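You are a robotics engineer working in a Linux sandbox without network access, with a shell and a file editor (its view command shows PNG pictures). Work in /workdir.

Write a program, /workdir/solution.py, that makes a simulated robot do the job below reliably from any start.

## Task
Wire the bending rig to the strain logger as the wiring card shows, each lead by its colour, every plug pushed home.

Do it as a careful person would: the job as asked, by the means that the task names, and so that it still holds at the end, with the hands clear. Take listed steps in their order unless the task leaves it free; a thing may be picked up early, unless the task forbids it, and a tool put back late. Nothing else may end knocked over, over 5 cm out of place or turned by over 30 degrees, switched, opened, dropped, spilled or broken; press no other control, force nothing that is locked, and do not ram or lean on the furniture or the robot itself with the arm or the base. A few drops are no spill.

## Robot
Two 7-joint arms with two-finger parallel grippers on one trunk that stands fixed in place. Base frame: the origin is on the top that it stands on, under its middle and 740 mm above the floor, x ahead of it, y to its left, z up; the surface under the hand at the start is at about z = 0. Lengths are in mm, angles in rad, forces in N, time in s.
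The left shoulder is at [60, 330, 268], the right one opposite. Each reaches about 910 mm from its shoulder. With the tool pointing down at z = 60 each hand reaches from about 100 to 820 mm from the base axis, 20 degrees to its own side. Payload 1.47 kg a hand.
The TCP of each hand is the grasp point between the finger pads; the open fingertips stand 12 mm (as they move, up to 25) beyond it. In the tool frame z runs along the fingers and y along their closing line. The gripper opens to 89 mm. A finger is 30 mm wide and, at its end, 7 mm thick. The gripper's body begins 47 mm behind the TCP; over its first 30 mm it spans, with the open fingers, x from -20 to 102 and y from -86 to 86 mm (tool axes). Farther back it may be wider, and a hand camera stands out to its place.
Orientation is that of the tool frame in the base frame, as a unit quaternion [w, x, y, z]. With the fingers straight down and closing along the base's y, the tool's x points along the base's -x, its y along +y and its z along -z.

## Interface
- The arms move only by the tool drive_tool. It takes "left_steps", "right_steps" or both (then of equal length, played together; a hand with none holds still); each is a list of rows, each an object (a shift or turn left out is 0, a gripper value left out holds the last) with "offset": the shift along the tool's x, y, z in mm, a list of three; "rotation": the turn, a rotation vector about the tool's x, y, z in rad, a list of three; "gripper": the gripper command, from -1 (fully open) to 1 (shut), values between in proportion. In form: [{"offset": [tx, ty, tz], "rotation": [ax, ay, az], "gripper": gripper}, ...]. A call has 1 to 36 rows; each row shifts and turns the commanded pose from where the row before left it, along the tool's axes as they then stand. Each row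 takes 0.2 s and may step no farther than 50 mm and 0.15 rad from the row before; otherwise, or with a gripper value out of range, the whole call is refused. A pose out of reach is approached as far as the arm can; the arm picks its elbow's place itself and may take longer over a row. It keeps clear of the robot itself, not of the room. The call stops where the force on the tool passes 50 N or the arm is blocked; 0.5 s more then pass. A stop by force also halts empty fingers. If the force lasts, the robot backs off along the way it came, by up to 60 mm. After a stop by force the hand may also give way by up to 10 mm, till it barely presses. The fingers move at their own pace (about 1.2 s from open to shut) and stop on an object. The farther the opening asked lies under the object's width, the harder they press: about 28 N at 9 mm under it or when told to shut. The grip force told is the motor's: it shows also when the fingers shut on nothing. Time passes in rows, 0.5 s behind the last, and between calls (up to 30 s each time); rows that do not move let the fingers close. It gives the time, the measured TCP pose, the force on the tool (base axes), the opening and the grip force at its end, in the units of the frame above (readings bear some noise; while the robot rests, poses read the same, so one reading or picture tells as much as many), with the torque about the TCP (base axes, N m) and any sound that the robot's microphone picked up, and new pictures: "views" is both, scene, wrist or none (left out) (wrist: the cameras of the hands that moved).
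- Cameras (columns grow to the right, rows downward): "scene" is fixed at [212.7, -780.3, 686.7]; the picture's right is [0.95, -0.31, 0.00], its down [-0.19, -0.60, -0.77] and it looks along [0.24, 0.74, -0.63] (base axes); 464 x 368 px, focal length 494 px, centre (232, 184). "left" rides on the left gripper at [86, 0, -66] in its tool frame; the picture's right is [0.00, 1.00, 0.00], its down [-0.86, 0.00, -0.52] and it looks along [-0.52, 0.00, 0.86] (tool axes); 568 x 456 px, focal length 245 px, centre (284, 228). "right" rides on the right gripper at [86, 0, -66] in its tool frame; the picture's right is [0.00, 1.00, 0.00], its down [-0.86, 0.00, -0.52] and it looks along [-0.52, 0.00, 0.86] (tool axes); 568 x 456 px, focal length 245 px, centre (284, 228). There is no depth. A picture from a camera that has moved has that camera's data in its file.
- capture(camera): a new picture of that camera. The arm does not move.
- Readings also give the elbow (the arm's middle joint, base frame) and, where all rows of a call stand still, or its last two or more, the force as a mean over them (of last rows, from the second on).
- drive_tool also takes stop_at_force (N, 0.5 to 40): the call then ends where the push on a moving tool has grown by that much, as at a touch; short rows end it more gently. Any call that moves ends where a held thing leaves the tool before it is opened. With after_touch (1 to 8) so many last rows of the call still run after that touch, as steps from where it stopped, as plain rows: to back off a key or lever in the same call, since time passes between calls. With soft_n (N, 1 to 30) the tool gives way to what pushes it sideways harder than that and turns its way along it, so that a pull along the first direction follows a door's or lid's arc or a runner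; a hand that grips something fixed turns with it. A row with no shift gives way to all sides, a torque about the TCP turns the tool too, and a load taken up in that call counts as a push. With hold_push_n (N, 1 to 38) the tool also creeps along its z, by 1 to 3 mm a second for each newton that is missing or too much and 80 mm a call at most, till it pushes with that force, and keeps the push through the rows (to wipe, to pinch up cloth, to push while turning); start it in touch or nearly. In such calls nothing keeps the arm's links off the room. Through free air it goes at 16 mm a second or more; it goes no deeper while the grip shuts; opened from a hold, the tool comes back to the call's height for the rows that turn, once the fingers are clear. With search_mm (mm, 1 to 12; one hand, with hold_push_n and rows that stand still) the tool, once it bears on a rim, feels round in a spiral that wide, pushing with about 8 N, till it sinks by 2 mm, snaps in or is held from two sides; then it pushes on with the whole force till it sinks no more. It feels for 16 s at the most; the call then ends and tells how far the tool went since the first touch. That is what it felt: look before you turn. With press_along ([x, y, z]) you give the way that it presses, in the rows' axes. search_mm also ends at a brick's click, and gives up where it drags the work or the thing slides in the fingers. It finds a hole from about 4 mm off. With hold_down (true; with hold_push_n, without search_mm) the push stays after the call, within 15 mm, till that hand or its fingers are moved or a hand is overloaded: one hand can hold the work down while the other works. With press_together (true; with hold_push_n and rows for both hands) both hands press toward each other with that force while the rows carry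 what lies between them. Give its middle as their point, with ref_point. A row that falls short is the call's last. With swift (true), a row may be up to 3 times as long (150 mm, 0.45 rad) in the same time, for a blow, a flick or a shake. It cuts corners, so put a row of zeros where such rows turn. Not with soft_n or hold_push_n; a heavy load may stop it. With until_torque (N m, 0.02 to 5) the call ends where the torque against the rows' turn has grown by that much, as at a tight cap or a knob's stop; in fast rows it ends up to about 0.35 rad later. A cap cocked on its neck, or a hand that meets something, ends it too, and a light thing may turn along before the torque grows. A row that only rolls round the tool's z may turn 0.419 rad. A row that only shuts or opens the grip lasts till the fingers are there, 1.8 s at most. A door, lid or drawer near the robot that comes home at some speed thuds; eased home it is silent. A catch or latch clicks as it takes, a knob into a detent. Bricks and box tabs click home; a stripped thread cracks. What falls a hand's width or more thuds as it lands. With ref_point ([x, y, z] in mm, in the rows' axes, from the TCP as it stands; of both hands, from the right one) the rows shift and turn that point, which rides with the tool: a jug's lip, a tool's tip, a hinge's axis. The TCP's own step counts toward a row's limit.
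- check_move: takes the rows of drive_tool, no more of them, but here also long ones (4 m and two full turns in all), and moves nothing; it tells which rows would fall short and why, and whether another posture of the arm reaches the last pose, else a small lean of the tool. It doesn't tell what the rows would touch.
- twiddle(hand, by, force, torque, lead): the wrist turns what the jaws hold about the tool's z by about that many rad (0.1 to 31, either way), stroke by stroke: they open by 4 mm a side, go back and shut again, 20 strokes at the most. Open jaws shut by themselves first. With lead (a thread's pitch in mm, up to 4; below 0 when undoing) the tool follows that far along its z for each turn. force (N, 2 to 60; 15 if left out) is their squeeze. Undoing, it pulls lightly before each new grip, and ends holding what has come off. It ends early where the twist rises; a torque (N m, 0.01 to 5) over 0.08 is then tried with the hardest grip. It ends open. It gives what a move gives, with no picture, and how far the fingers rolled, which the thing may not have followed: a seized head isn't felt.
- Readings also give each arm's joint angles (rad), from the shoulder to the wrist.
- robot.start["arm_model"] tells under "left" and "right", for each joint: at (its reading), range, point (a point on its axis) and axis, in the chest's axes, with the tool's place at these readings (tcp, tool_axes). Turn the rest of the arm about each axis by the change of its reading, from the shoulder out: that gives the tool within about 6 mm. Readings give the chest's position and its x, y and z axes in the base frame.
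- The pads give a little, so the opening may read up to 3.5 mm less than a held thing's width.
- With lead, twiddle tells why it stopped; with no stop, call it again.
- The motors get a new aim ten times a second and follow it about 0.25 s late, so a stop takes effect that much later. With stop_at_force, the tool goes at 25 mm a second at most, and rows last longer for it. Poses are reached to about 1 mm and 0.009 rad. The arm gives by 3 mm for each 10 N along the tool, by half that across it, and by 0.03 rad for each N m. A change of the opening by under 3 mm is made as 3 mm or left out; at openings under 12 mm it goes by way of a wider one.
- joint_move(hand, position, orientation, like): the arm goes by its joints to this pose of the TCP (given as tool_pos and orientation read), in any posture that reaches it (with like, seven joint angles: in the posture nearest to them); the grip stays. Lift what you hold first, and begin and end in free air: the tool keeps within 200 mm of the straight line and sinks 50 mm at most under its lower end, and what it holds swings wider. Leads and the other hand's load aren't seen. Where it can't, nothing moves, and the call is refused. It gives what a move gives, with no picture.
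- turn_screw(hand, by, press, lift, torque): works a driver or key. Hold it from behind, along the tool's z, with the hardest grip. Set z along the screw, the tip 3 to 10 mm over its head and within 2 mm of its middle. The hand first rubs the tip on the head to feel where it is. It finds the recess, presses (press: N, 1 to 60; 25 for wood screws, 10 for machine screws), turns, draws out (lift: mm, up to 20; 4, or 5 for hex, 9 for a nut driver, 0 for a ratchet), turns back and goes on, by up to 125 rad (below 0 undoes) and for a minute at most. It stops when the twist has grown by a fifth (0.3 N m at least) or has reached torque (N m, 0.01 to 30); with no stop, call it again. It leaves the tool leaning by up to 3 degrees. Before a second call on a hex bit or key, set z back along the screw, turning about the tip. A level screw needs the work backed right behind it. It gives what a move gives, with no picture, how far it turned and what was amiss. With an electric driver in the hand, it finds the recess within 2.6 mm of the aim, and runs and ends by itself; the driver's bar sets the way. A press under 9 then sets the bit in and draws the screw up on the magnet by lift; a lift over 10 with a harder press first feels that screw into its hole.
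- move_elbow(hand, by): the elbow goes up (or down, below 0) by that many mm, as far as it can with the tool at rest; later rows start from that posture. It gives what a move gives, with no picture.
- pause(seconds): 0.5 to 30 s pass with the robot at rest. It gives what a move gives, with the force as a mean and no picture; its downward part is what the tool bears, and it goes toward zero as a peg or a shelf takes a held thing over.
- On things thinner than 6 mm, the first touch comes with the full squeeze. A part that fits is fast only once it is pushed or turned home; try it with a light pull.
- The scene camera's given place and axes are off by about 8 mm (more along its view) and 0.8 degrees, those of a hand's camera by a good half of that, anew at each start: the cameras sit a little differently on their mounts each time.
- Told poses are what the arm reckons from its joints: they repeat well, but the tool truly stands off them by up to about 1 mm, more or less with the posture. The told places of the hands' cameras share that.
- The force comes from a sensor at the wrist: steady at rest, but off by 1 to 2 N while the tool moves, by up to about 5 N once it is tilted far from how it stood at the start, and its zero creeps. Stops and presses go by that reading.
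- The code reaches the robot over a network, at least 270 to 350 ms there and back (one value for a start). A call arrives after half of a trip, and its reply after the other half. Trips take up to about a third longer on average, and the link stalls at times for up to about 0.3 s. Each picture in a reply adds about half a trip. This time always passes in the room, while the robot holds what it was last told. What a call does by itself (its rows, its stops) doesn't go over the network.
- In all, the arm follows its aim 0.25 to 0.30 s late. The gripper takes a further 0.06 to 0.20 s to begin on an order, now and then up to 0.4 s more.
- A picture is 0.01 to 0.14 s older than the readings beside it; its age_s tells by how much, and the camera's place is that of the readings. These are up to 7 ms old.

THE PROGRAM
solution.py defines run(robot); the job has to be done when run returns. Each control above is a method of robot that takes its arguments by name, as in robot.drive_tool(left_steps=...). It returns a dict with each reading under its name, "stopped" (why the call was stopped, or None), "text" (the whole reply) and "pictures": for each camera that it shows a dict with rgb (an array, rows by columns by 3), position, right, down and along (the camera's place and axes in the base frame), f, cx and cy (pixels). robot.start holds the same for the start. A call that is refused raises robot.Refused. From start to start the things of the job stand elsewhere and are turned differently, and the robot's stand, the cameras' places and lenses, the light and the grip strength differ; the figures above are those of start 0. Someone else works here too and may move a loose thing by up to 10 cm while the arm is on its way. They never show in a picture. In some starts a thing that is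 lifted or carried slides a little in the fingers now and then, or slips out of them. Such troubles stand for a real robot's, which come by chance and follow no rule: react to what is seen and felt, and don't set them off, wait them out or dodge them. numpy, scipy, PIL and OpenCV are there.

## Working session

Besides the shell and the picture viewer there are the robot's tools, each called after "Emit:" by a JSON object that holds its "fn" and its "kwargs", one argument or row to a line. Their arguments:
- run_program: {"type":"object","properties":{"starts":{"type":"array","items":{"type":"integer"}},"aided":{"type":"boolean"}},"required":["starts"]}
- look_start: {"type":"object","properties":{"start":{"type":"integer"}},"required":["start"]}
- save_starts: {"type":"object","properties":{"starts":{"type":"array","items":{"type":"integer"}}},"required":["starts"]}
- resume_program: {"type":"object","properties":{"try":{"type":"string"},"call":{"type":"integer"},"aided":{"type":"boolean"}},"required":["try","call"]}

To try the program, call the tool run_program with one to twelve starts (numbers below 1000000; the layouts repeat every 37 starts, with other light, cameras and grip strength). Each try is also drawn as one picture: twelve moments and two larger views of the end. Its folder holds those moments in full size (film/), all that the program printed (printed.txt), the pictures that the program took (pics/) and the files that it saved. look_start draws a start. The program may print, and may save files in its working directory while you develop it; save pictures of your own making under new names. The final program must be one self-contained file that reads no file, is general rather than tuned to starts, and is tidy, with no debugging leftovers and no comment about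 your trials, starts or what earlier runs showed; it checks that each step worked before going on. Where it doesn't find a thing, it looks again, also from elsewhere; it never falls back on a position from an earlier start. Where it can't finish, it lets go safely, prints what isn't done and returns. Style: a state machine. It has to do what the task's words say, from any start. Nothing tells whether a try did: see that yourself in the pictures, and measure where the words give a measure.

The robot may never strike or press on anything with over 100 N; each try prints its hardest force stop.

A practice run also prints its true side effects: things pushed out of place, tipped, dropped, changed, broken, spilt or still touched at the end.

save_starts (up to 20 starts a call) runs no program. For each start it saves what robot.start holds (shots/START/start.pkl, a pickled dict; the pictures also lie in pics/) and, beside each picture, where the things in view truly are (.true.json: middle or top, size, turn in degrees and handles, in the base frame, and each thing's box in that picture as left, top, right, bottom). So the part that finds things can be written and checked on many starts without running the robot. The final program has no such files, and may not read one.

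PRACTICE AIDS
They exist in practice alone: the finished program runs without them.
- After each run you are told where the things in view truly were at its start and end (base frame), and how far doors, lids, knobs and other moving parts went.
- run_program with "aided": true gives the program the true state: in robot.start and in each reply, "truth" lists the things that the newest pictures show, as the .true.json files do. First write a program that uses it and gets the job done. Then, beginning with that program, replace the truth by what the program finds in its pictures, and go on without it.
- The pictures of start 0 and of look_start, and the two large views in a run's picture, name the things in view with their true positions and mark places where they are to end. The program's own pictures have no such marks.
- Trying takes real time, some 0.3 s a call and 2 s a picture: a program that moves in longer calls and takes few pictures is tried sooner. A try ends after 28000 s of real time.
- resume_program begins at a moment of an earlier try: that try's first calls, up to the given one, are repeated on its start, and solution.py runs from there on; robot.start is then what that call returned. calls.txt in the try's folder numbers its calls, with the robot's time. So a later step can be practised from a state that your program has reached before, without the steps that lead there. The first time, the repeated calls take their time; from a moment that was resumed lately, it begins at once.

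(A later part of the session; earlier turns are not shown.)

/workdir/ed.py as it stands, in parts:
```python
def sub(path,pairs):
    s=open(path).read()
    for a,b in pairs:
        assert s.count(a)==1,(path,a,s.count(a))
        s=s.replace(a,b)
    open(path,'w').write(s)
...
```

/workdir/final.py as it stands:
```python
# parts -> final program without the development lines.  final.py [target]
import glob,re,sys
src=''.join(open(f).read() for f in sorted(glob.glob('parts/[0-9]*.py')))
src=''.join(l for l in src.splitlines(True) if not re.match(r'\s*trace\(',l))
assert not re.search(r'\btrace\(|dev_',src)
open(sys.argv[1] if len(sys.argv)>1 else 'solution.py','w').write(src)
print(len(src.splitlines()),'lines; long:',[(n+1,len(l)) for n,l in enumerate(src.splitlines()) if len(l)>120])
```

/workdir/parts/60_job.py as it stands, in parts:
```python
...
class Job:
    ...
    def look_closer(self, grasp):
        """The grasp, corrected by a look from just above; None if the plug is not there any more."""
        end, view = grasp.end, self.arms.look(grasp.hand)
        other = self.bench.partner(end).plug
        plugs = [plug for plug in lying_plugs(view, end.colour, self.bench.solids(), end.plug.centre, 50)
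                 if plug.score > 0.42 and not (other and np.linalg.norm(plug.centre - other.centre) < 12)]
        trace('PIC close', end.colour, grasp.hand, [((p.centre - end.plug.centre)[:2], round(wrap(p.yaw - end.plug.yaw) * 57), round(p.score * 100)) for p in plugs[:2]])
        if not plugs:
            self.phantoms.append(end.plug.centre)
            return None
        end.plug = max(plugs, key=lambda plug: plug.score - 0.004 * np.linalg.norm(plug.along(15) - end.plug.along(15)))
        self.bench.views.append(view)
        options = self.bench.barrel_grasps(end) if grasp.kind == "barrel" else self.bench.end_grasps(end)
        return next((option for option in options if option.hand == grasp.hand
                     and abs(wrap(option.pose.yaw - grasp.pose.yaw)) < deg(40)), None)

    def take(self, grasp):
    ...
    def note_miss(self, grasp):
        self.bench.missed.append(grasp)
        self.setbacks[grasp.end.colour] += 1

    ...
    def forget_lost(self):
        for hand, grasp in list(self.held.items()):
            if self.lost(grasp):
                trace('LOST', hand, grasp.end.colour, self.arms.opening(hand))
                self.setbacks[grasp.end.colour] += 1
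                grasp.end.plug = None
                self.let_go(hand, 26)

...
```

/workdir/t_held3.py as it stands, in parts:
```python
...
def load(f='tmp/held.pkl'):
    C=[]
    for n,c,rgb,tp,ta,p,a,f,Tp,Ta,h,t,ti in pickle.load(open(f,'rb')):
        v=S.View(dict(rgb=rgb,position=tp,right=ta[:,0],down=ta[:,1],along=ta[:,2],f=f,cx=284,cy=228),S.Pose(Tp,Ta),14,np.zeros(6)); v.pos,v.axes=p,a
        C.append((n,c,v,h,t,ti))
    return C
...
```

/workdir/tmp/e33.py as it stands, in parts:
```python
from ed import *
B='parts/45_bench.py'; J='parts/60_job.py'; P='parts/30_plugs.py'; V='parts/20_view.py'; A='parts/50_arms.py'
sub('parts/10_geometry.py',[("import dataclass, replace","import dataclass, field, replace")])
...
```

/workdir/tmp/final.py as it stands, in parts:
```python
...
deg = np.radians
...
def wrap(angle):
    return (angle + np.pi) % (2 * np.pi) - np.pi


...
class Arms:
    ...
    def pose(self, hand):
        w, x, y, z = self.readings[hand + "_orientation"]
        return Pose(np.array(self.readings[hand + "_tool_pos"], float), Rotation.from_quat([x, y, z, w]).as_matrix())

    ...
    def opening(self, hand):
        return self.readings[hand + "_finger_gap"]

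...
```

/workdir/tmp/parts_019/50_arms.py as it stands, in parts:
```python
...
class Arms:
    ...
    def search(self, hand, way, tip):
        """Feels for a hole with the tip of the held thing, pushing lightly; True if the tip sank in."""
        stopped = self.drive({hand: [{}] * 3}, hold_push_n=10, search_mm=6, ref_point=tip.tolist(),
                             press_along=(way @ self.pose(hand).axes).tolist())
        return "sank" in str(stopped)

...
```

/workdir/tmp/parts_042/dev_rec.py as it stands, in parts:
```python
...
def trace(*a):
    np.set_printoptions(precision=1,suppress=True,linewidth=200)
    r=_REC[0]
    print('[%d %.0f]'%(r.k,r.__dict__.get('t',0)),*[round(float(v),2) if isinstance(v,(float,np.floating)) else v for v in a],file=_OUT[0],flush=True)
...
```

```bash
cd /workdir && awk -F'[][ ]' '$2>=125 && $2<=235' runs/044_start9013/out.txt | cut -c1-230; echo ------; awk -F'[][ ]' '$2>=975 && $2<=1000' runs/044_start8998/out.txt | cut -c1-230
```

```text
[126 286] STATE SURVEY
[128 291] PIC survey
[129 291] PIC survey
[131 298] PIC survey
[132 298] PIC survey
[132 298] seen red [(348, 384, 78, 85), (244, -130, -95, 85)]
[132 298] seen orange [(189, 243, 94, 85), (223, -282, -87, 86)]
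[132 298] seen yellow [(400, 262, 90, 85), (401, -263, -90, 85)]
[132 298] seen green [(336, 283, 90, 81), (336, -243, -90, 78)]
[132 298] seen blue [(168, -41, 118, 84), (301, -411, -72, 74)]
[132 298] seen white [(367, 271, 90, 82), (366, -255, -92, 82)]
[132 298] STATE CHOOSE
[132 298] lead blue bygwro
[134 298] choose blue left ('left', 26, 0.0) 272.43
[134 298] choose blue right ('right', 26, 2.0) 170.53
[137 298] shift options blue right 0 [('ends', 'r', 'r', 1.0, 1.0), ('cord', 'r', 'r', 2.5, -0.8), ('ends', 'l', 'l', 1.0, 0.8)]
[137 298] STATE SHIFT
[139 310] PIC close blue right [(array([3.3, 2.2]), -18, 70)]
[141 317] down blue right ends cost 1.0 touched True off [1.1 0.1 0.8] [-0.4  1.   1.8]
[143 320] gap 30.4 [-0.5  0.5  3.3] 36.0
[144 322] STOP stopped in row 2 (right hand): the held thing left the tool; the commanded pose is now the measured one
[145 323] STATE RECOVER
[146 324] STATE PUT_DOWN
[146 324] LOST right blue 26.8
[148 327] STATE CARRY
[148 327] STATE SURVEY
[150 331] PIC survey
[151 331] PIC survey
[153 338] PIC survey
[153 338] elbow right [-104.0, -445.9, 487.9]
[155 341] PIC survey
[155 341] seen red [(348, 384, 76, 85), (244, -131, -95, 84)]
[155 341] seen orange [(189, 244, 94, 85), (223, -282, -86, 86)]
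[155 341] seen yellow [(401, 262, 90, 86), (401, -264, -90, 85)]
[155 341] seen green [(337, 283, 90, 81), (336, -244, -89, 79)]
[155 341] seen blue [(168, -41, 120, 83), (304, -415, -72, 75)]
[155 341] seen white [(366, 270, 89, 82), (367, -255, -90, 81)]
[155 341] STATE CHOOSE
[155 341] lead blue bygwro
[157 341] choose blue left ('left', 26, 0.0) 272.81
[157 341] choose blue right ('right', 26, 2.0) 170.65
[160 341] shift options blue right 0 [('ends', 'r', 'r', 1.0, 1.0), ('cord', 'r', 'r', 2.1, -0.3), ('ends', 'l', 'l', 1.0, 0.9)]
[160 341] STATE SHIFT
[162 351] PIC close blue right [(array([3.3, 2.6]), -16, 69)]
[164 359] down blue right ends cost 1.0 touched True off [1.5 0.8 0.9] [-0.4  0.8  1.7]
[166 362] gap 30.7 [-0.9  0.7  3.7] 36.0
[167 363] STOP stopped in row 2 (right hand): the force on the tool passed its limit at 50 N (the readings are from after the stop); the commande
[167 363] INTERRUPTED stopped in row 2 (right hand): the force on the tool passed its limit at 50 N (the readings are from after the stop); the commanded pose is now the measured one
[167 363] STATE RECOVER
[168 365] STATE PUT_DOWN
[168 365] LOST right blue 26.5
[170 368] STATE CARRY
[170 368] STATE SURVEY
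[172 371] PIC survey
[173 371] PIC survey
[175 378] PIC survey
[175 378] elbow right [-104.1, -455.0, 482.1]
[177 381] PIC survey
[179 385] PIC survey
[180 385] PIC survey
[182 392] PIC survey
[183 392] PIC survey
[183 392] seen red [(348, 384, 77, 85), (244, -131, -95, 86)]
[183 392] seen orange [(189, 243, 94, 87), (223, -282, -86, 86)]
[183 392] seen yellow [(401, 264, 90, 85), (401, -263, -90, 85)]
[183 392] seen green [(337, 283, 89, 82), (336, -244, -90, 80)]
[183 392] seen blue [(170, -40, 118, 83), (224, -382, 180, 55)]
[183 392] seen white [(367, 271, 90, 86), (367, -255, -90, 82)]
[183 392] STATE CHOOSE
[183 392] lead blue bygwro
[185 392] choose blue right ('right', 26, 0.0) 225.23
[185 392] choose blue left ('left', 26, 0.0) 270.84
[185 392] STATE PICK
[187 403] PIC close blue right [(array([11.8, 12.5]), -1, 48), (array([-22.2,  12.1]), -8, 45)]
[189 410] down blue right barrel cost 0.0 touched True off [-0.5  0.   3. ] [-0.7  0.6  1.5]
[191 414] gap 2.9 [-0.8  0.6  0.5] 30.6
[194 424] STATE SURVEY
[196 430] PIC survey
[197 430] PIC survey
[199 438] PIC survey
[200 438] PIC survey
[200 438] seen red [(348, 384, 77, 85), (244, -131, -94, 85)]
[200 438] seen orange [(189, 244, 93, 84), (223, -282, -86, 85)]
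[200 438] seen yellow [(401, 262, 89, 84), (401, -264, -90, 86)]
[200 438] seen green [(336, 283, 90, 80), (336, -244, -89, 78)]
[200 438] seen blue [(170, -42, 119, 84), (310, -415, -70, 72)]
[200 438] seen white [(367, 270, 90, 81), (366, -255, -89, 82)]
[200 438] STATE CHOOSE
[200 438] lead blue bygwro
[202 438] choose blue left ('left', 26, 0.0) 270.92
[202 438] choose blue right ('right', 26, 2.0) 166.38
[205 438] shift options blue right 0 [('ends', 'r', 'r', 1.0, 1.0), ('cord', 'r', 'r', 2.3, -0.7), ('ends', 'l', 'l', 1.0, 0.8)]
[205 438] STATE SHIFT
[207 450] PIC close blue right [(array([3.4, 3. ]), -18, 70)]
[209 457] down blue right ends cost 1.0 touched True off [1.  1.1 0.9] [-0.7  0.6  1.7]
[211 460] gap 30.7 [-1.2  0.9  4. ] 35.6
[212 461] STOP stopped in row 2 (right hand): the held thing left the tool; the commanded pose is now the measured one
[213 462] STATE RECOVER
[214 464] STATE PUT_DOWN
[214 464] LOST right blue 26.0
[216 466] STATE CARRY
[216 466] STATE SURVEY
[218 470] PIC survey
[219 470] PIC survey
[221 477] PIC survey
[221 477] elbow right [-104.9, -464.1, 477.0]
[223 480] PIC survey
[223 480] seen red [(348, 384, 76, 84), (244, -131, -95, 85)]
[223 480] seen orange [(189, 244, 94, 85), (223, -282, -86, 86)]
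[223 480] seen yellow [(401, 262, 90, 85), (401, -264, -90, 86)]
[223 480] seen green [(336, 283, 90, 82), (336, -244, -90, 80)]
[223 480] seen blue [(170, -40, 118, 82), (310, -417, -70, 72)]
[223 480] seen white [(367, 271, 89, 85), (367, -256, -89, 82)]
[223 480] STATE CHOOSE
[223 480] lead blue bygwro
[225 480] choose blue left ('left', 26, 0.0) 270.24
[225 480] choose blue right ('right', 26, 2.0) 167.57
[228 480] shift options blue right 0 [('ends', 'r', 'r', 1.0, 1.0), ('cord', 'r', 'r', 2.1, -0.1), ('ends', 'l', 'l', 1.0, 0.8)]
[228 480] STATE SHIFT
[230 489] PIC close blue right [(array([3.4, 2.9]), -17, 70)]
[232 497] down blue right ends cost 1.0 touched True off [0.8 0.4 1. ] [-1.   0.7  1.7]
[234 500] gap 30.7 [0.3 0.4 3.2] 35.8
[235 501] shift by [ -7.4 -22.8   0. ] from [ 314.  -415.    35.8] lift 14.0
------
[975 2089] PIC close red left []
[975 2089] STATE SURVEY
[977 2093] PIC survey
[978 2093] PIC survey
[980 2098] PIC survey
[981 2098] PIC survey
[981 2098] seen red [(182, -79, 103, 67), (274, -410, -80, 63)]
[981 2098] STATE CHOOSE
[981 2098] lead red r
[983 2098] choose red left ('left', 26, 2.0) 259.06
[985 2098] shift options red left 40 [('ends', 'l', 'l', 1.0, 1.8), ('ends', 'r', 'r', 1.3, -1.5)]
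[985 2098] STATE SHIFT
[987 2109] PIC close red left [(array([-2.4,  5.1]), -3, 54)]
[989 2116] down red left ends cost 1.0 touched False off [ 0.6  0.9 -4. ] [-1.2  0.4  0.6]
[991 2119] gap 30.7 [-0.2  0.9  5.1] 31.4
[992 2120] STOP stopped in row 2 (left hand): the held thing left the tool; the commanded pose is now the measured one
[993 2122] STATE RECOVER
[994 2123] STATE PUT_DOWN
[994 2123] LOST left red 26.1
[996 2126] STATE CARRY
[996 2126] STATE SURVEY
[998 2132] PIC survey
[999 2132] PIC survey
```

View /workdir/tmp/seat0.png

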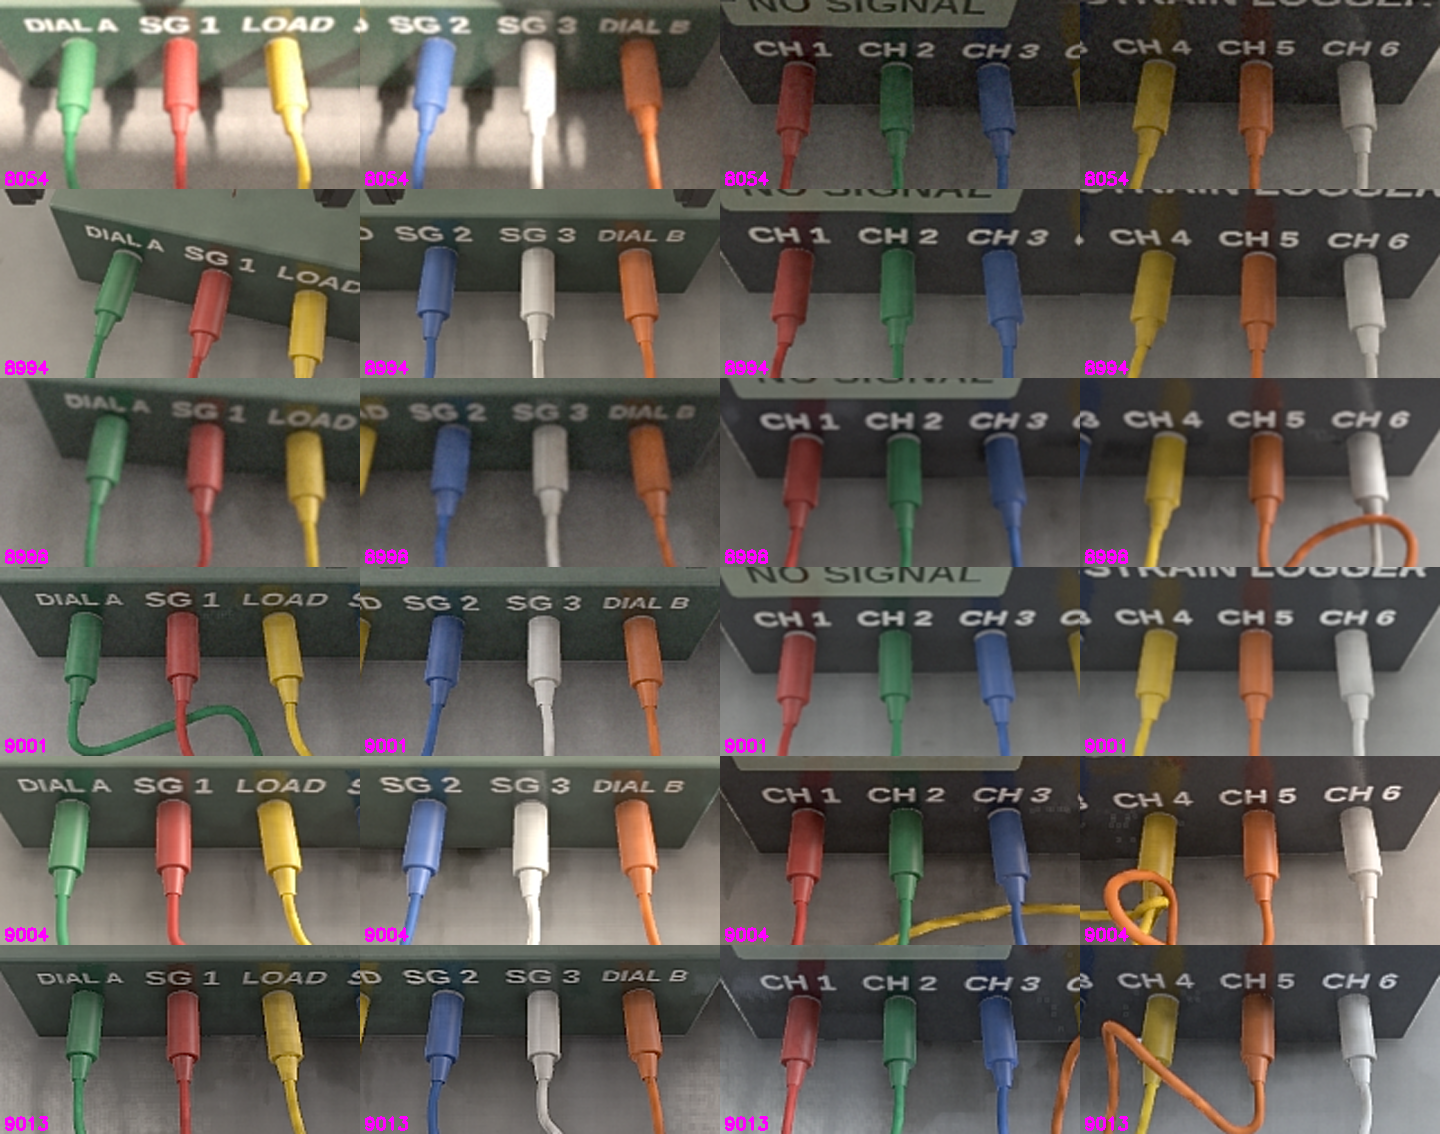

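```bash
cd /workdir && cat > tmp/pp.py <<'E'
import pickle,sys,glob,cv2,numpy as np
run=sys.argv[1]; calls=[int(a) for a in sys.argv[2:]]
f=open(run+'/log.pkl','rb'); L=[]
while True:
    try: L.append(pickle.load(f))
    except EOFError: break
ims=[]
for c in calls:
    n,kw,r=L[c]
    for cam,p in r['pictures'].items():
        fs=sorted(glob.glob(run+'/pics/*_%s.png'%cam)); print(c,cam,p['idx'],len(fs),fs[p['idx']])
        im=cv2.imread(fs[p['idx']]); ims.append(cv2.resize(im,(852,684),interpolation=cv2.INTER_CUBIC))
while len(ims)%2: ims.append(ims[0]*0)
cv2.imwrite('tmp/pp.png',np.vstack([np.hstack(ims[i:i+2]) for i in range(0,len(ims),2)]))
E
python3 tmp/pp.py runs/044_start9013 97 139 162 155; python3 - <<'E'
import pickle
f=open('/workdir/runs/044_start9013/log.pkl','rb'); L=[]
while True:
    try: L.append(pickle.load(f))
    except EOFError: break
for c in (143,144,166,167,168): print(c,L[c][1],'\n',L[c][2]['text'][:900],'\n')
E
```

```text
97 scene 2 21 runs/044_start9013/pics/119_scene.png
139 right 22 89 runs/044_start9013/pics/167_right.png
162 right 25 89 runs/044_start9013/pics/192_right.png
155 right 24 89 runs/044_start9013/pics/184_right.png
143 {'right_steps': [{'gripper': 0.40674157303370795}, {}]} 
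 time: 320.4
left_tool_pos: [320.5, 379.3, 251.2]
left_orientation: [-0.062, -0.703, 0.706, -0.062]
left_ft_force: [0.4, -0.7, 0.1]
left_mean force: [0.34, -0.71, 0.08]
left_wrist_torque: [0.11, 0.05, -0.01]
left_finger_gap: 20.3
left_finger_force: 0.2
left_joint angles: [-0.099, -0.717, -0.183, 2.574, 0.052, 1.318, -1.827]
left_elbow: [-94.0, 323.9, 523.0]
right_tool_pos: [305.4, -408.8, 36.0]
right_orientation: [0.002, 0.004, 1.0, -0.002]
right_ft_force: [-0.5, 0.5, 3.3]
right_mean force: [-0.81, 0.64, 3.12]
right_wrist_torque: [0.0, -0.06, -0.01]
right_finger_gap: 30.4
right_finger_force: 16.1
right_joint angles: [0.778, -0.756, -1.358, 2.904, -1.141, 0.831, -2.665]
right_elbow: [-40.9, -502.0, 488.9]
right joints allow a turn about the tool's z of: [6.283, -0.349]
chest position: [0.1, -0.0, 268.1]
chest axes: [[1.0, 0.0, 0.0], [0.0, 1.0, 0.0], [0.0, 0.0, 1.0]] 

144 {'right_steps': [{'offset': [-0.014055662664096063, -0.01394366535203155, -3.4999440013439678], 'rotation': [0.0, 0.0, 0.0]}, {'offset': [-0.014055662664096063, -0.01394366535203155, -3.4999440013439678], 'rotation': [0.0, 0.0, 0.0]}]} 
 time: 321.7
left_tool_pos: [320.5, 379.3, 251.3]
left_orientation: [-0.062, -0.703, 0.706, -0.062]
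left_ft_force: [0.3, -0.7, 0.1]
left_wrist_torque: [0.11, 0.04, 0.0]
left_finger_gap: 20.3
left_finger_force: 0.1
left_joint angles: [-0.099, -0.717, -0.183, 2.574, 0.052, 1.318, -1.826]
left_elbow: [-94.0, 323.9, 523.0]
right_tool_pos: [303.6, -409.1, 41.0]
right_orientation: [0.003, 0.004, 1.0, -0.002]
right_ft_force: [-0.7, 0.6, 0.2]
right_wrist_torque: [-0.1, -0.11, 0.0]
right_finger_gap: 28.3
right_finger_force: 0.9
right_joint angles: [0.747, -0.778, -1.323, 2.909, -1.126, 0.855, -2.681]
right_elbow: [-49.8, -500.9, 486.1]
right joints allow a turn about the tool's z of: [6.283, -0.349]
chest position: [0.1, -0.0, 268.1]
chest axes: [[1.0, 0.0, 0.0], [0.0, 1.0, 0.0], [0.0, 0.0, 1.0]]
stopped in row 2 (right hand): the held thing left the tool; the commanded pose is now the measured on 

166 {'right_steps': [{'gripper': 0.40674157303370795}, {}]} 
 time: 362.1
left_tool_pos: [319.3, 379.8, 250.3]
left_orientation: [-0.061, -0.704, 0.705, -0.062]
left_ft_force: [0.2, -0.7, -0.1]
left_mean force: [0.2, -0.75, -0.07]
left_wrist_torque: [0.1, 0.02, 0.0]
left_finger_gap: 20.3
left_finger_force: 0.1
left_joint angles: [-0.087, -0.726, -0.195, 2.581, 0.042, 1.316, -1.815]
left_elbow: [-96.1, 326.0, 521.0]
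right_tool_pos: [308.1, -412.4, 36.0]
right_orientation: [0.001, -0.018, 1.0, 0.001]
right_ft_force: [-0.9, 0.7, 3.7]
right_mean force: [-0.89, 0.77, 3.37]
right_wrist_torque: [-0.03, -0.04, -0.01]
right_finger_gap: 30.7
right_finger_force: 17.3
right_joint angles: [0.82, -0.846, -1.408, 2.88, -1.197, 0.915, -2.688]
right_elbow: [-48.2, -521.9, 468.1]
right joints allow a turn about the tool's z of: [6.283, -0.349]
chest position: [0.1, -0.0, 268.1]
chest axes: [[1.0, 0.0, 0.0], [0.0, 1.0, 0.0], [0.0, 0.0, 1.0]] 

167 {'right_steps': [{'offset': [-0.00712367768107597, 0.006871759806303146, -3.4999860045625124], 'rotation': [0.0, 0.0, 0.0]}, {'offset': [-0.00712367768107597, 0.006871759806303146, -3.4999860045625124], 'rotation': [0.0, 0.0, 0.0]}]} 
 time: 363.4
left_tool_pos: [319.3, 379.8, 250.3]
left_orientation: [-0.061, -0.704, 0.705, -0.062]
left_ft_force: [0.2, -0.8, -0.1]
left_wrist_torque: [0.11, 0.03, 0.0]
left_finger_gap: 20.3
left_finger_force: 0.1
left_joint angles: [-0.087, -0.726, -0.195, 2.581, 0.042, 1.316, -1.815]
left_elbow: [-96.1, 326.0, 521.0]
right_tool_pos: [308.4, -412.8, 38.8]
right_orientation: [0.002, -0.018, 1.0, 0.001]
right_ft_force: [-0.7, 0.4, 1.5]
right_wrist_torque: [-0.02, -0.11, -0.02]
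right_finger_gap: 23.1
right_finger_force: 0.2
right_joint angles: [0.81, -0.853, -1.391, 2.88, -1.185, 0.923, -2.695]
right_elbow: [-50.9, -521.0, 468.0]
right joints allow a turn about the tool's z of: [6.283, -0.349]
chest position: [0.1, -0.0, 268.1]
chest axes: [[1.0, 0.0, 0.0], [0.0, 1.0, 0.0], [0.0, 0.0, 1.0]]
stops so far: 1, the hardest at 50 N
stopped in row 2 (right hand): the force on the tool passed its 

168 {'left_steps': [{'gripper': 0.4606741573033708}, {}]} 
 time: 364.7
left_tool_pos: [319.3, 379.8, 250.3]
left_orientation: [-0.061, -0.704, 0.705, -0.062]
left_ft_force: [0.2, -0.8, 0.0]
left_mean force: [0.17, -0.8, -0.07]
left_wrist_torque: [0.12, 0.03, 0.0]
left_finger_gap: 24.4
left_finger_force: 0.0
left_joint angles: [-0.087, -0.726, -0.195, 2.581, 0.042, 1.316, -1.815]
left_elbow: [-96.1, 326.0, 521.0]
right_tool_pos: [308.4, -412.8, 38.8]
right_orientation: [0.002, -0.018, 1.0, 0.001]
right_ft_force: [-0.8, 0.3, 0.4]
right_mean force: [-0.73, 0.35, 0.38]
right_wrist_torque: [-0.06, -0.11, -0.01]
right_finger_gap: 26.5
right_finger_force: 0.0
right_joint angles: [0.81, -0.853, -1.391, 2.88, -1.185, 0.923, -2.695]
right_elbow: [-50.9, -521.0, 468.0]
left joints allow a turn about the tool's z of: [2.618, -6.283]
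chest position: [0.1, -0.0, 268.1]
chest axes: [[1.0, 0.0, 0.0], [0.0, 1.0, 0.0], [0.0, 0.0, 1.0]]
stops so far: 1, the hardes 
```

View /workdir/tmp/pp.png

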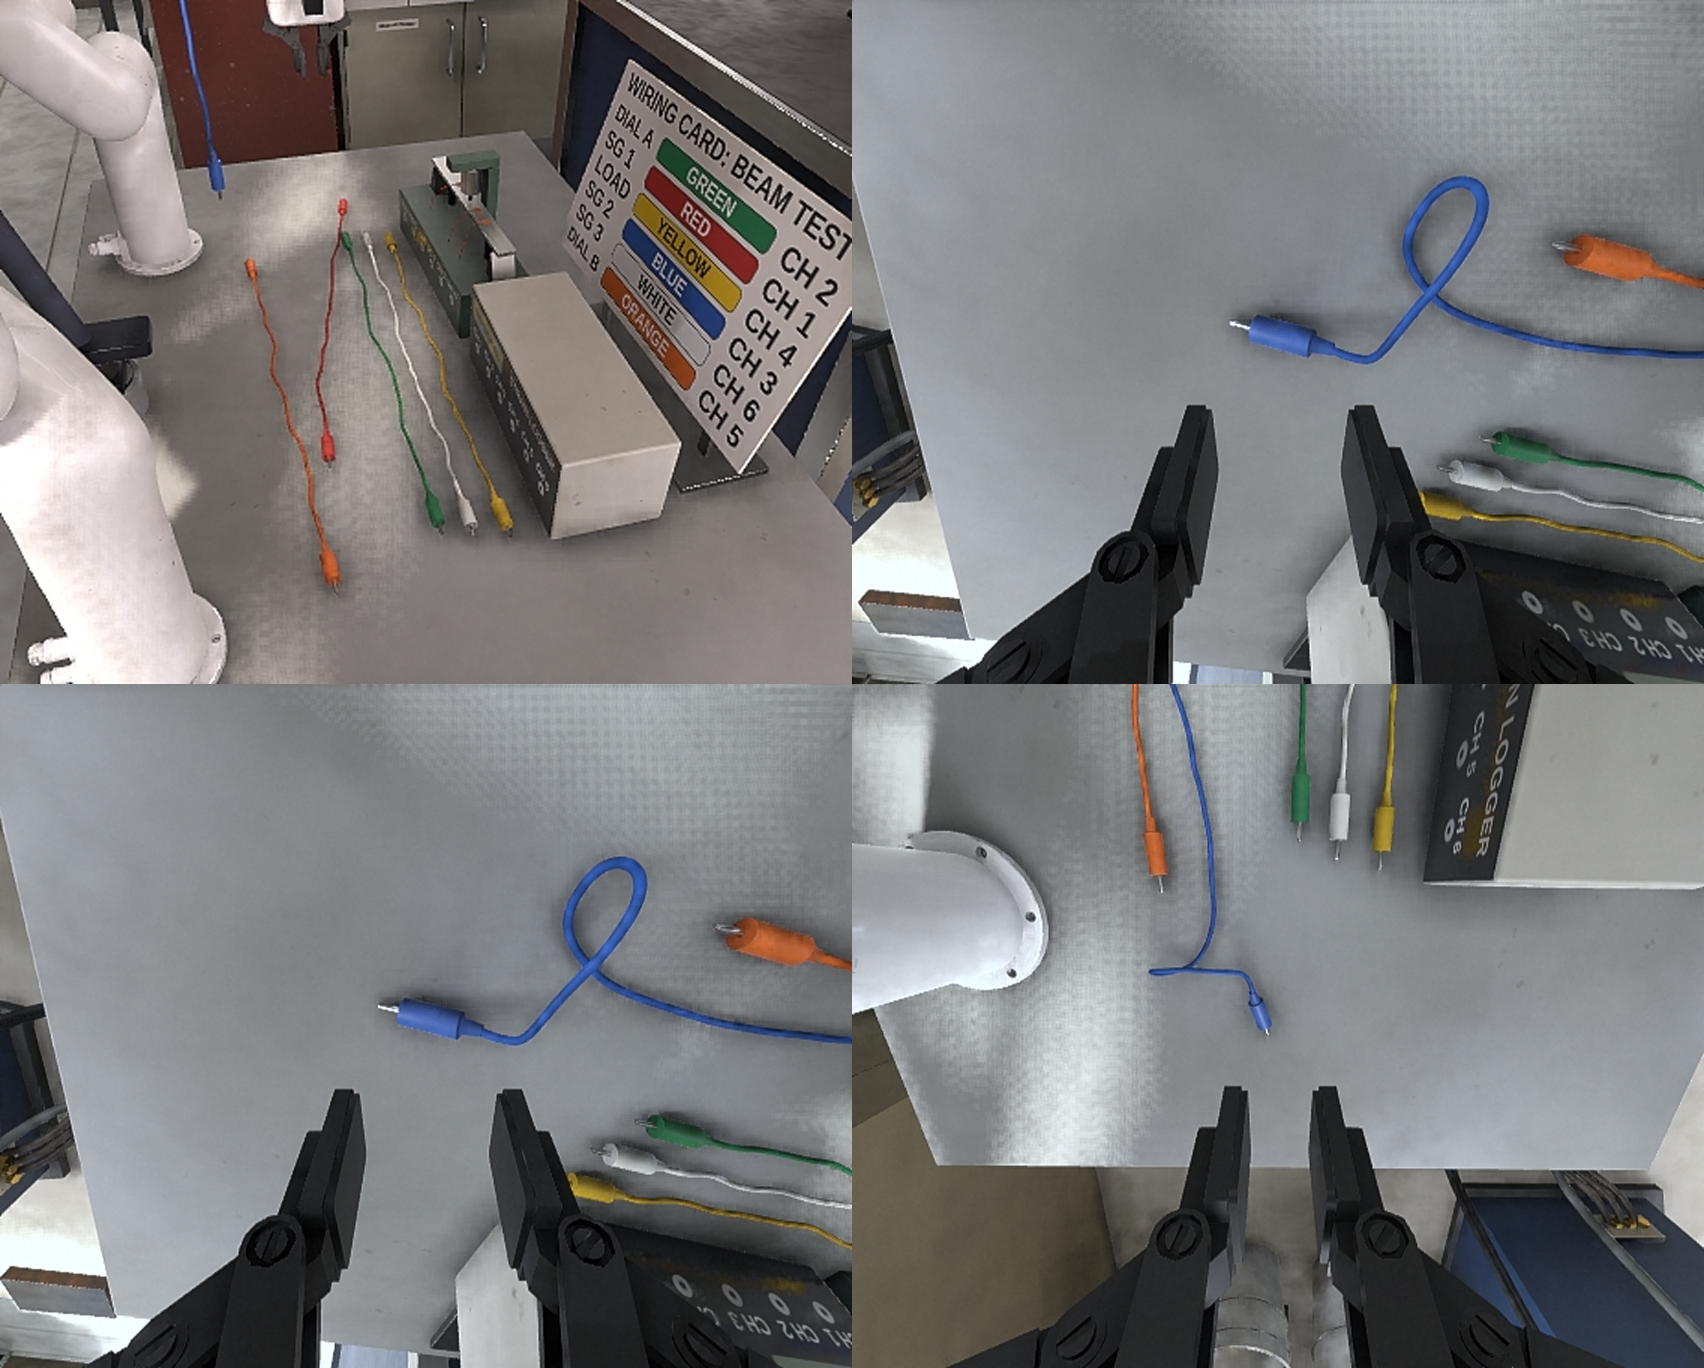

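```bash
cd /workdir && grep -n "missed" parts/45_bench.py; python3 - <<'E'
import glob,re,collections
rows=[]
for r in sorted(glob.glob('runs/0[2-4]*_start*/out.txt')):
    if int(r[5:8])<29: continue
    L=open(r).read().split('\n')
    for i,l in enumerate(L):
        if ' down ' in l and ' ends ' in l:
            m=re.search(r'\]\), (-?\d+), (\d+)\)',L[i-1])
            if not m: continue
            nxt=' '.join(L[i+1:i+5])
            out='slip' if ('left the tool' in nxt or 'its limit' in nxt) else 'caught' if 'CAUGHT' in nxt else 'ok' if 'shift by' in nxt else 'miss'
            rows.append((abs(int(m[1])),int(m[2]),out,r[5:-8],l[:60],'its limit' in nxt))
for lo,hi in((0,4),(4,8),(8,12),(12,200)):
    print(lo,hi,collections.Counter(o for d,s,o,*_ in rows if lo<=d<hi))
for x in rows:
    if x[2]=='slip': print(x)
E
sed -n '/def end_grasps/,/def cord_grasps/p' parts/45_bench.py; sed -n '/def missed\|def tabu\|def ranked\|def costed/,+16p' parts/45_bench.py
```

```text
109:        self.missed = []    # grasps that did not work
232:            cost += 2 * sum(miss.kind == kind and np.linalg.norm(miss.pose.pos - pose.pos) < 20 for miss in self.missed)
0 4 Counter({'ok': 620, 'miss': 9, 'caught': 4, 'slip': 2})
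4 8 Counter({'ok': 20, 'miss': 2, 'slip': 1})
8 12 Counter({'ok': 4})
12 200 Counter({'miss': 9, 'slip': 3, 'ok': 2})
(3, 69, 'slip', '032_start40', '[382 819] down green right ends cost 2.8 touched True off [-', False)
(5, 82, 'slip', '042_start8058', '[464 915] down red right ends cost 2.19 touched True off [ 0', False)
(3, 54, 'slip', '044_start8998', '[989 2116] down red left ends cost 1.0 touched False off [ 0', False)
(18, 70, 'slip', '044_start9013', '[141 317] down blue right ends cost 1.0 touched True off [1.', False)
(16, 69, 'slip', '044_start9013', '[164 359] down blue right ends cost 1.0 touched True off [1.', True)
(18, 70, 'slip', '044_start9013', '[209 457] down blue right ends cost 1.0 touched True off [1.', False)
    def end_grasps(self, end):
        """Grasps along the plug, for which the hand needs little room beside it."""
        stances = (*itertools.product((0, 12, 24, -12), (0, -6)), (34, 4))
        return self.rated(end, "ends", [
            (hand, Pose.placing(np.array([aside, 0, FINGERTIP + 1]), end.plug.centre,
                                tool_axes(end.plug.yaw + way * np.pi / 2, deg(lean))), 42,
             1 + 0.03 * abs(lean) + 0.05 * abs(aside) + (hand != end.hand))
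            for hand in HANDS for way in (1, -1) for lean, aside in stances])

    def cord_grasps(self, end):
```

```bash
cd /workdir && python3 - <<'E'
import glob,re,collections
rows=[]
for r in sorted(glob.glob('runs/0[2-4]*_start*/out.txt')):
    if int(r[5:8])<29: continue
    L=open(r).read().split('\n')
    for i,l in enumerate(L):
        if ' down ' in l and (' ends ' in l or ' barrel ' in l):
            m=re.search(r'\]\), (-?\d+), (\d+)\)',L[i-1])
            if not m: continue
            if abs(int(m[1]))>=12: print(r[5:-8],L[i-1][:90],'|',l.split('down')[1][:75],'|',L[i+1].split(']',1)[1][:14],'|',L[i+2].split(']',1)[1][:22])
E
sed -n 205,240p parts/45_bench.py
```

```text
032_start45 [1113 2354] PIC close white left [(array([-0.5,  9.3]), 19, 86), (array([57. ,  4.5]), 15, |  white left ends cost 1.13 touched True off [-0.7 -1.8  3. ] [-1.5  0.4  2. |  gap 30.8 [-2. |  shift by [-37.   64.1
033_start45 [710 1318] PIC close white right [(array([ 7.5, -2.6]), 151, 59), (array([ 43.5, -44.8]),  |  white right ends cost 2.14 touched False off [-0.3  0.1 -4.4] [0.1 0.2 1.3 |  gap 24.7 [-0. |  STATE SURVEY
034_start3706 [84 131] PIC close white right [(array([ 22.6, -11. ]), 159, 45)] |  white right ends cost 2.4 touched False off [ 1.   0.7 -3.6] [ 0.1 -1.   1 |  gap 25.9 [0.4 |  STATE SURVEY
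037_start74013 [231 452] PIC close yellow left [(array([  5. , -42.2]), -20, 45)] |  yellow left ends cost 1.36 touched True off [-0.9 -0.6 -1.5] [-0.5  0.1  1 |  gap 26.2 [0.  |  STATE SURVEY
037_start74013 [856 1785] PIC close yellow right [(array([-12.5,   8.7]), -178, 47)] |  yellow right ends cost 2.6 touched True off [-0.2  0.2 -3. ] [-0.4  0.8  3 |  gap 26.2 [-1. |  STATE SURVEY
037_start74013 [1327 2748] PIC close yellow right [(array([-24.2, -49.6]), -15, 71)] |  yellow right barrel cost 1.5 touched True off [ 0.2  0.1 -0.9] [1.  2.1 1. |  gap 13.4 [0.9 |  STATE CARRY
042_start45 [102 181] PIC close white left [(array([-14.4, -41.9]), 147, 50)] |  white left ends cost 1.35 touched False off [ 0.7  0.2 -3.9] [-0.1 -0.2  0 |  gap 27.0 [0.2 |  STATE SURVEY
042_start45 [774 1539] PIC close white left [(array([ 21.8, -54. ]), -22, 45)] |  white left ends cost 2.45 touched False off [ 1.  -0.5 -3.5] [-1.1  0.6  0 |  gap 26.2 [-1. |  STATE SURVEY
042_start45 [804 1602] PIC close white left [(array([ 17.4, -52.4]), -16, 44)] |  white left ends cost 2.63 touched False off [ 0.3 -0.7 -4.6] [-1.3  0.2  0 |  gap 26.2 [-1. |  STATE SURVEY
042_start7524 [1023 2204] PIC close red right [(array([3.6, 1.4]), -13, 72)] |  red right barrel cost 0.0 touched True off [-0.1  0.5 -0.5] [ 0.4 -0.8  0. |  gap 13.6 [ 0. |  PIC close red left [(
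044_start8998 [432 886] PIC close yellow left [(array([ 1.1, -1.4]), 13, 68)] |  yellow left barrel cost 0.0 touched True off [-0.1 -0.8 -0.4] [-0.2  0.3   |  gap 13.5 [-0. |  STATE CARRY
044_start9004 [336 798] PIC close yellow right [(array([ 8.5, -5.4]), -14, 65)] |  yellow right ends cost 1.55 touched False off [ 0.4 -0.7 -3.6] [ 0.1 -0.8  |  gap 32.9 [-0. |  STATE SURVEY
044_start9004 [394 923] PIC close yellow right [(array([ 1.4, -4.6]), -34, 58), (array([20.5, 23.7]), 15 |  yellow right ends cost 3.0 touched False off [ 1.1  1.  -1.7] [0.2 0.5 2.5 |  gap 26.4 [ 0. |  STATE SURVEY
044_start9004 [973 2205] PIC close orange right [(array([ 5.9, 47.5]), -84, 47), (array([ 3.1, -3.5]), - |  orange right barrel cost 0.0 touched True off [0.5 0.9 0. ] [ 0.4 -0.1  0. |  gap 13.7 [ 0. |  STATE CARRY
044_start9013 [139 310] PIC close blue right [(array([3.3, 2.2]), -18, 70)] |  blue right ends cost 1.0 touched True off [1.1 0.1 0.8] [-0.4  1.   1.8] |  gap 30.4 [-0. |  STOP stopped in row 2
044_start9013 [162 351] PIC close blue right [(array([3.3, 2.6]), -16, 69)] |  blue right ends cost 1.0 touched True off [1.5 0.8 0.9] [-0.4  0.8  1.7] |  gap 30.7 [-0. |  STOP stopped in row 2
044_start9013 [207 450] PIC close blue right [(array([3.4, 3. ]), -18, 70)] |  blue right ends cost 1.0 touched True off [1.  1.1 0.9] [-0.7  0.6  1.7] |  gap 30.7 [-1. |  STOP stopped in row 2
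044_start9013 [230 489] PIC close blue right [(array([3.4, 2.9]), -17, 70)] |  blue right ends cost 1.0 touched True off [0.8 0.4 1. ] [-1.   0.7  1.7] |  gap 30.7 [0.3 |  shift by [ -7.4 -22.8
        taken, shown = np.ones(points.shape[:-1], bool), np.zeros(points.shape[:-1], bool)
        for view in self.views:
            visible = view.sample(view.unhidden, points) > 0.99
            taken &= (view.sample(view.other_leads[colour], points) > 0.3) | ~visible
            shown |= visible
        return taken & shown

    def clutter(self, colour, footprints):
        """For each footprint, the shares of it with other cords on the table and in the air."""
        points = footprints[:, :, None] * FLAT + np.outer([3, 14, 22, 30, 38, 46], UP)
        taken = self.other_leads(colour, points)
        return taken[..., 0].mean(axis=1), taken[..., 1:].any(axis=-1).mean(axis=1)

    def rated(self, end, kind, options):
        """The options (hand, pose, opening, cost, ...) that have room, as grasps, the best first."""
        grasps, arches = [], self.arches()
        for hand, pose, opening, cost, *more in options:
            if not comfortable(hand, pose) or min(self.clearance(pose.shifted(lift * UP), opening)
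                                                  for lift in (0, 15, 30)) < 4:
                continue
            between = np.linspace(-opening / 2, opening / 2, 8)
            under = np.outer([-1, 1], opening / 2 + np.linspace(1, 7, 4)).ravel()
            low, high = self.clutter(end.colour, pose.to_base(
                [[(x, y, FINGERTIP) for x in np.linspace(-15, 15, 11) for y in strip] for strip in (between, under)]))
            tangle = low @ {"barrel": (6, 4), "ends": (0.5, 0.5), "cord": (25, 10)}[kind] + high @ (10, 4)
            cost += tangle * (2.5 if level_distance(pose.pos, arches) < 45 else 1)
            cost += 0.5 * max(2 - self.plug_clearance(pose, opening, self.lying(but=end)), 0)
            cost += 2 * sum(miss.kind == kind and np.linalg.norm(miss.pose.pos - pose.pos) < 20 for miss in self.missed)
            grasps.append(Grasp(end, kind, hand, pose, opening, cost, *more))
        return sorted(grasps, key=lambda grasp: grasp.cost)

    def barrel_grasps(self, end):
        """Grasps from which the plug can be pushed in: across the barrel, the camera behind it.

        Fingers that stand a little askew turn the plug straight as they shut.
        """
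```

```bash
cd /workdir && python3 - <<'E'
from ed import *
sub('parts/60_job.py',[
("""                trace('LOST', hand, grasp.end.colour, self.arms.opening(hand))
                self.setbacks[grasp.end.colour] += 1
""","""                trace('LOST', hand, grasp.end.colour, self.arms.opening(hand))
                self.note_miss(grasp)
"""),
("""        return next((option for option in options if option.hand == grasp.hand
                     and abs(wrap(option.pose.yaw - grasp.pose.yaw)) < deg(40)), None)
""","""        leeway = deg(40 if grasp.kind == "barrel" else 12)  # a tilted plug seems turned, and its ends give no hold
        return next((option for option in options if option.hand == grasp.hand
                     and abs(wrap(option.pose.yaw - grasp.pose.yaw)) < leeway), None)
""")])
E
python3 final.py && python3 lint.py solution.py && python3 -c "import solution" && cp solution.py tmp/final_045.py && cp -r parts tmp/parts_045 && md5sum solution.py; grep -n "trace\|dev_\|open(\|pickle" solution.py; diff tmp/final_042.py solution.py
python3 - <<'E'
import glob,random
used={int(r.split('start')[1]) for r in glob.glob('/workdir/runs/*_start*')}|{int(p.split('/')[-1]) for p in glob.glob('/workdir/shots/*') if p.split('/')[-1].isdigit()}
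random.seed(45); S=[]
while len(S)<12:
    s=random.randrange(10000,1000000)
    if s not in used and s%37 not in [t%37 for t in S]: S.append(s)
print(S,[s%37 for s in S])
E
df -h /workdir | tail -1
```

```text
2129 lines; long: []
undefined {}
unused []
unknown attr set()
d9f3d22e1d4e28f7e9094074dd0d66a7  solution.py
471:CORD_STRIDE = 6.0       # between the points of a traced cord
1087:        traces = [follow_cord(view, end.colour, end.plug, 320) for view in self.views]
1088:        points, shown = max(traces, key=lambda found: found[1].mean() + found[1][:10].mean())
1370c1370,1371
< HOIST_HEIGHT = 570.0    # a lead that is held this high hangs free
---
> HOIST_HEIGHT = 570.0    # a lead that is held this high hangs clear of the table
> PEAK_HEIGHT = 720.0     # and this high, clear of the finished leads
1701a1703
>         leeway = deg(40 if grasp.kind == "barrel" else 12)  # a tilted plug seems turned, and its ends give no hold
1703c1705
<                      and abs(wrap(option.pose.yaw - grasp.pose.yaw)) < deg(40)), None)
---
>                      and abs(wrap(option.pose.yaw - grasp.pose.yaw)) < leeway), None)
1798c1800
<                 self.setbacks[grasp.end.colour] += 1
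---
>                 self.note_miss(grasp)
2025c2027
<         top = viewpoint(hand, x, 50, HOIST_HEIGHT, 90, 0)
---
>         top, peak = viewpoint(hand, x, 50, HOIST_HEIGHT, 90, 0), viewpoint(hand, x, 10, PEAK_HEIGHT, 90, -45)
2028a2031,2033
>             if self.arms.reaches(hand, [peak, top]):
>                 self.haul({hand: peak})
>                 self.haul({hand: top})
[295082, 447980, 521734, 280176, 95856, 327919, 32642, 517779, 130416, 307638, 856893, 133424] [7, 21, 34, 12, 26, 25, 8, 1, 28, 20, 10, 2]
/dev/vda        252G   12G   70G  15% /
```

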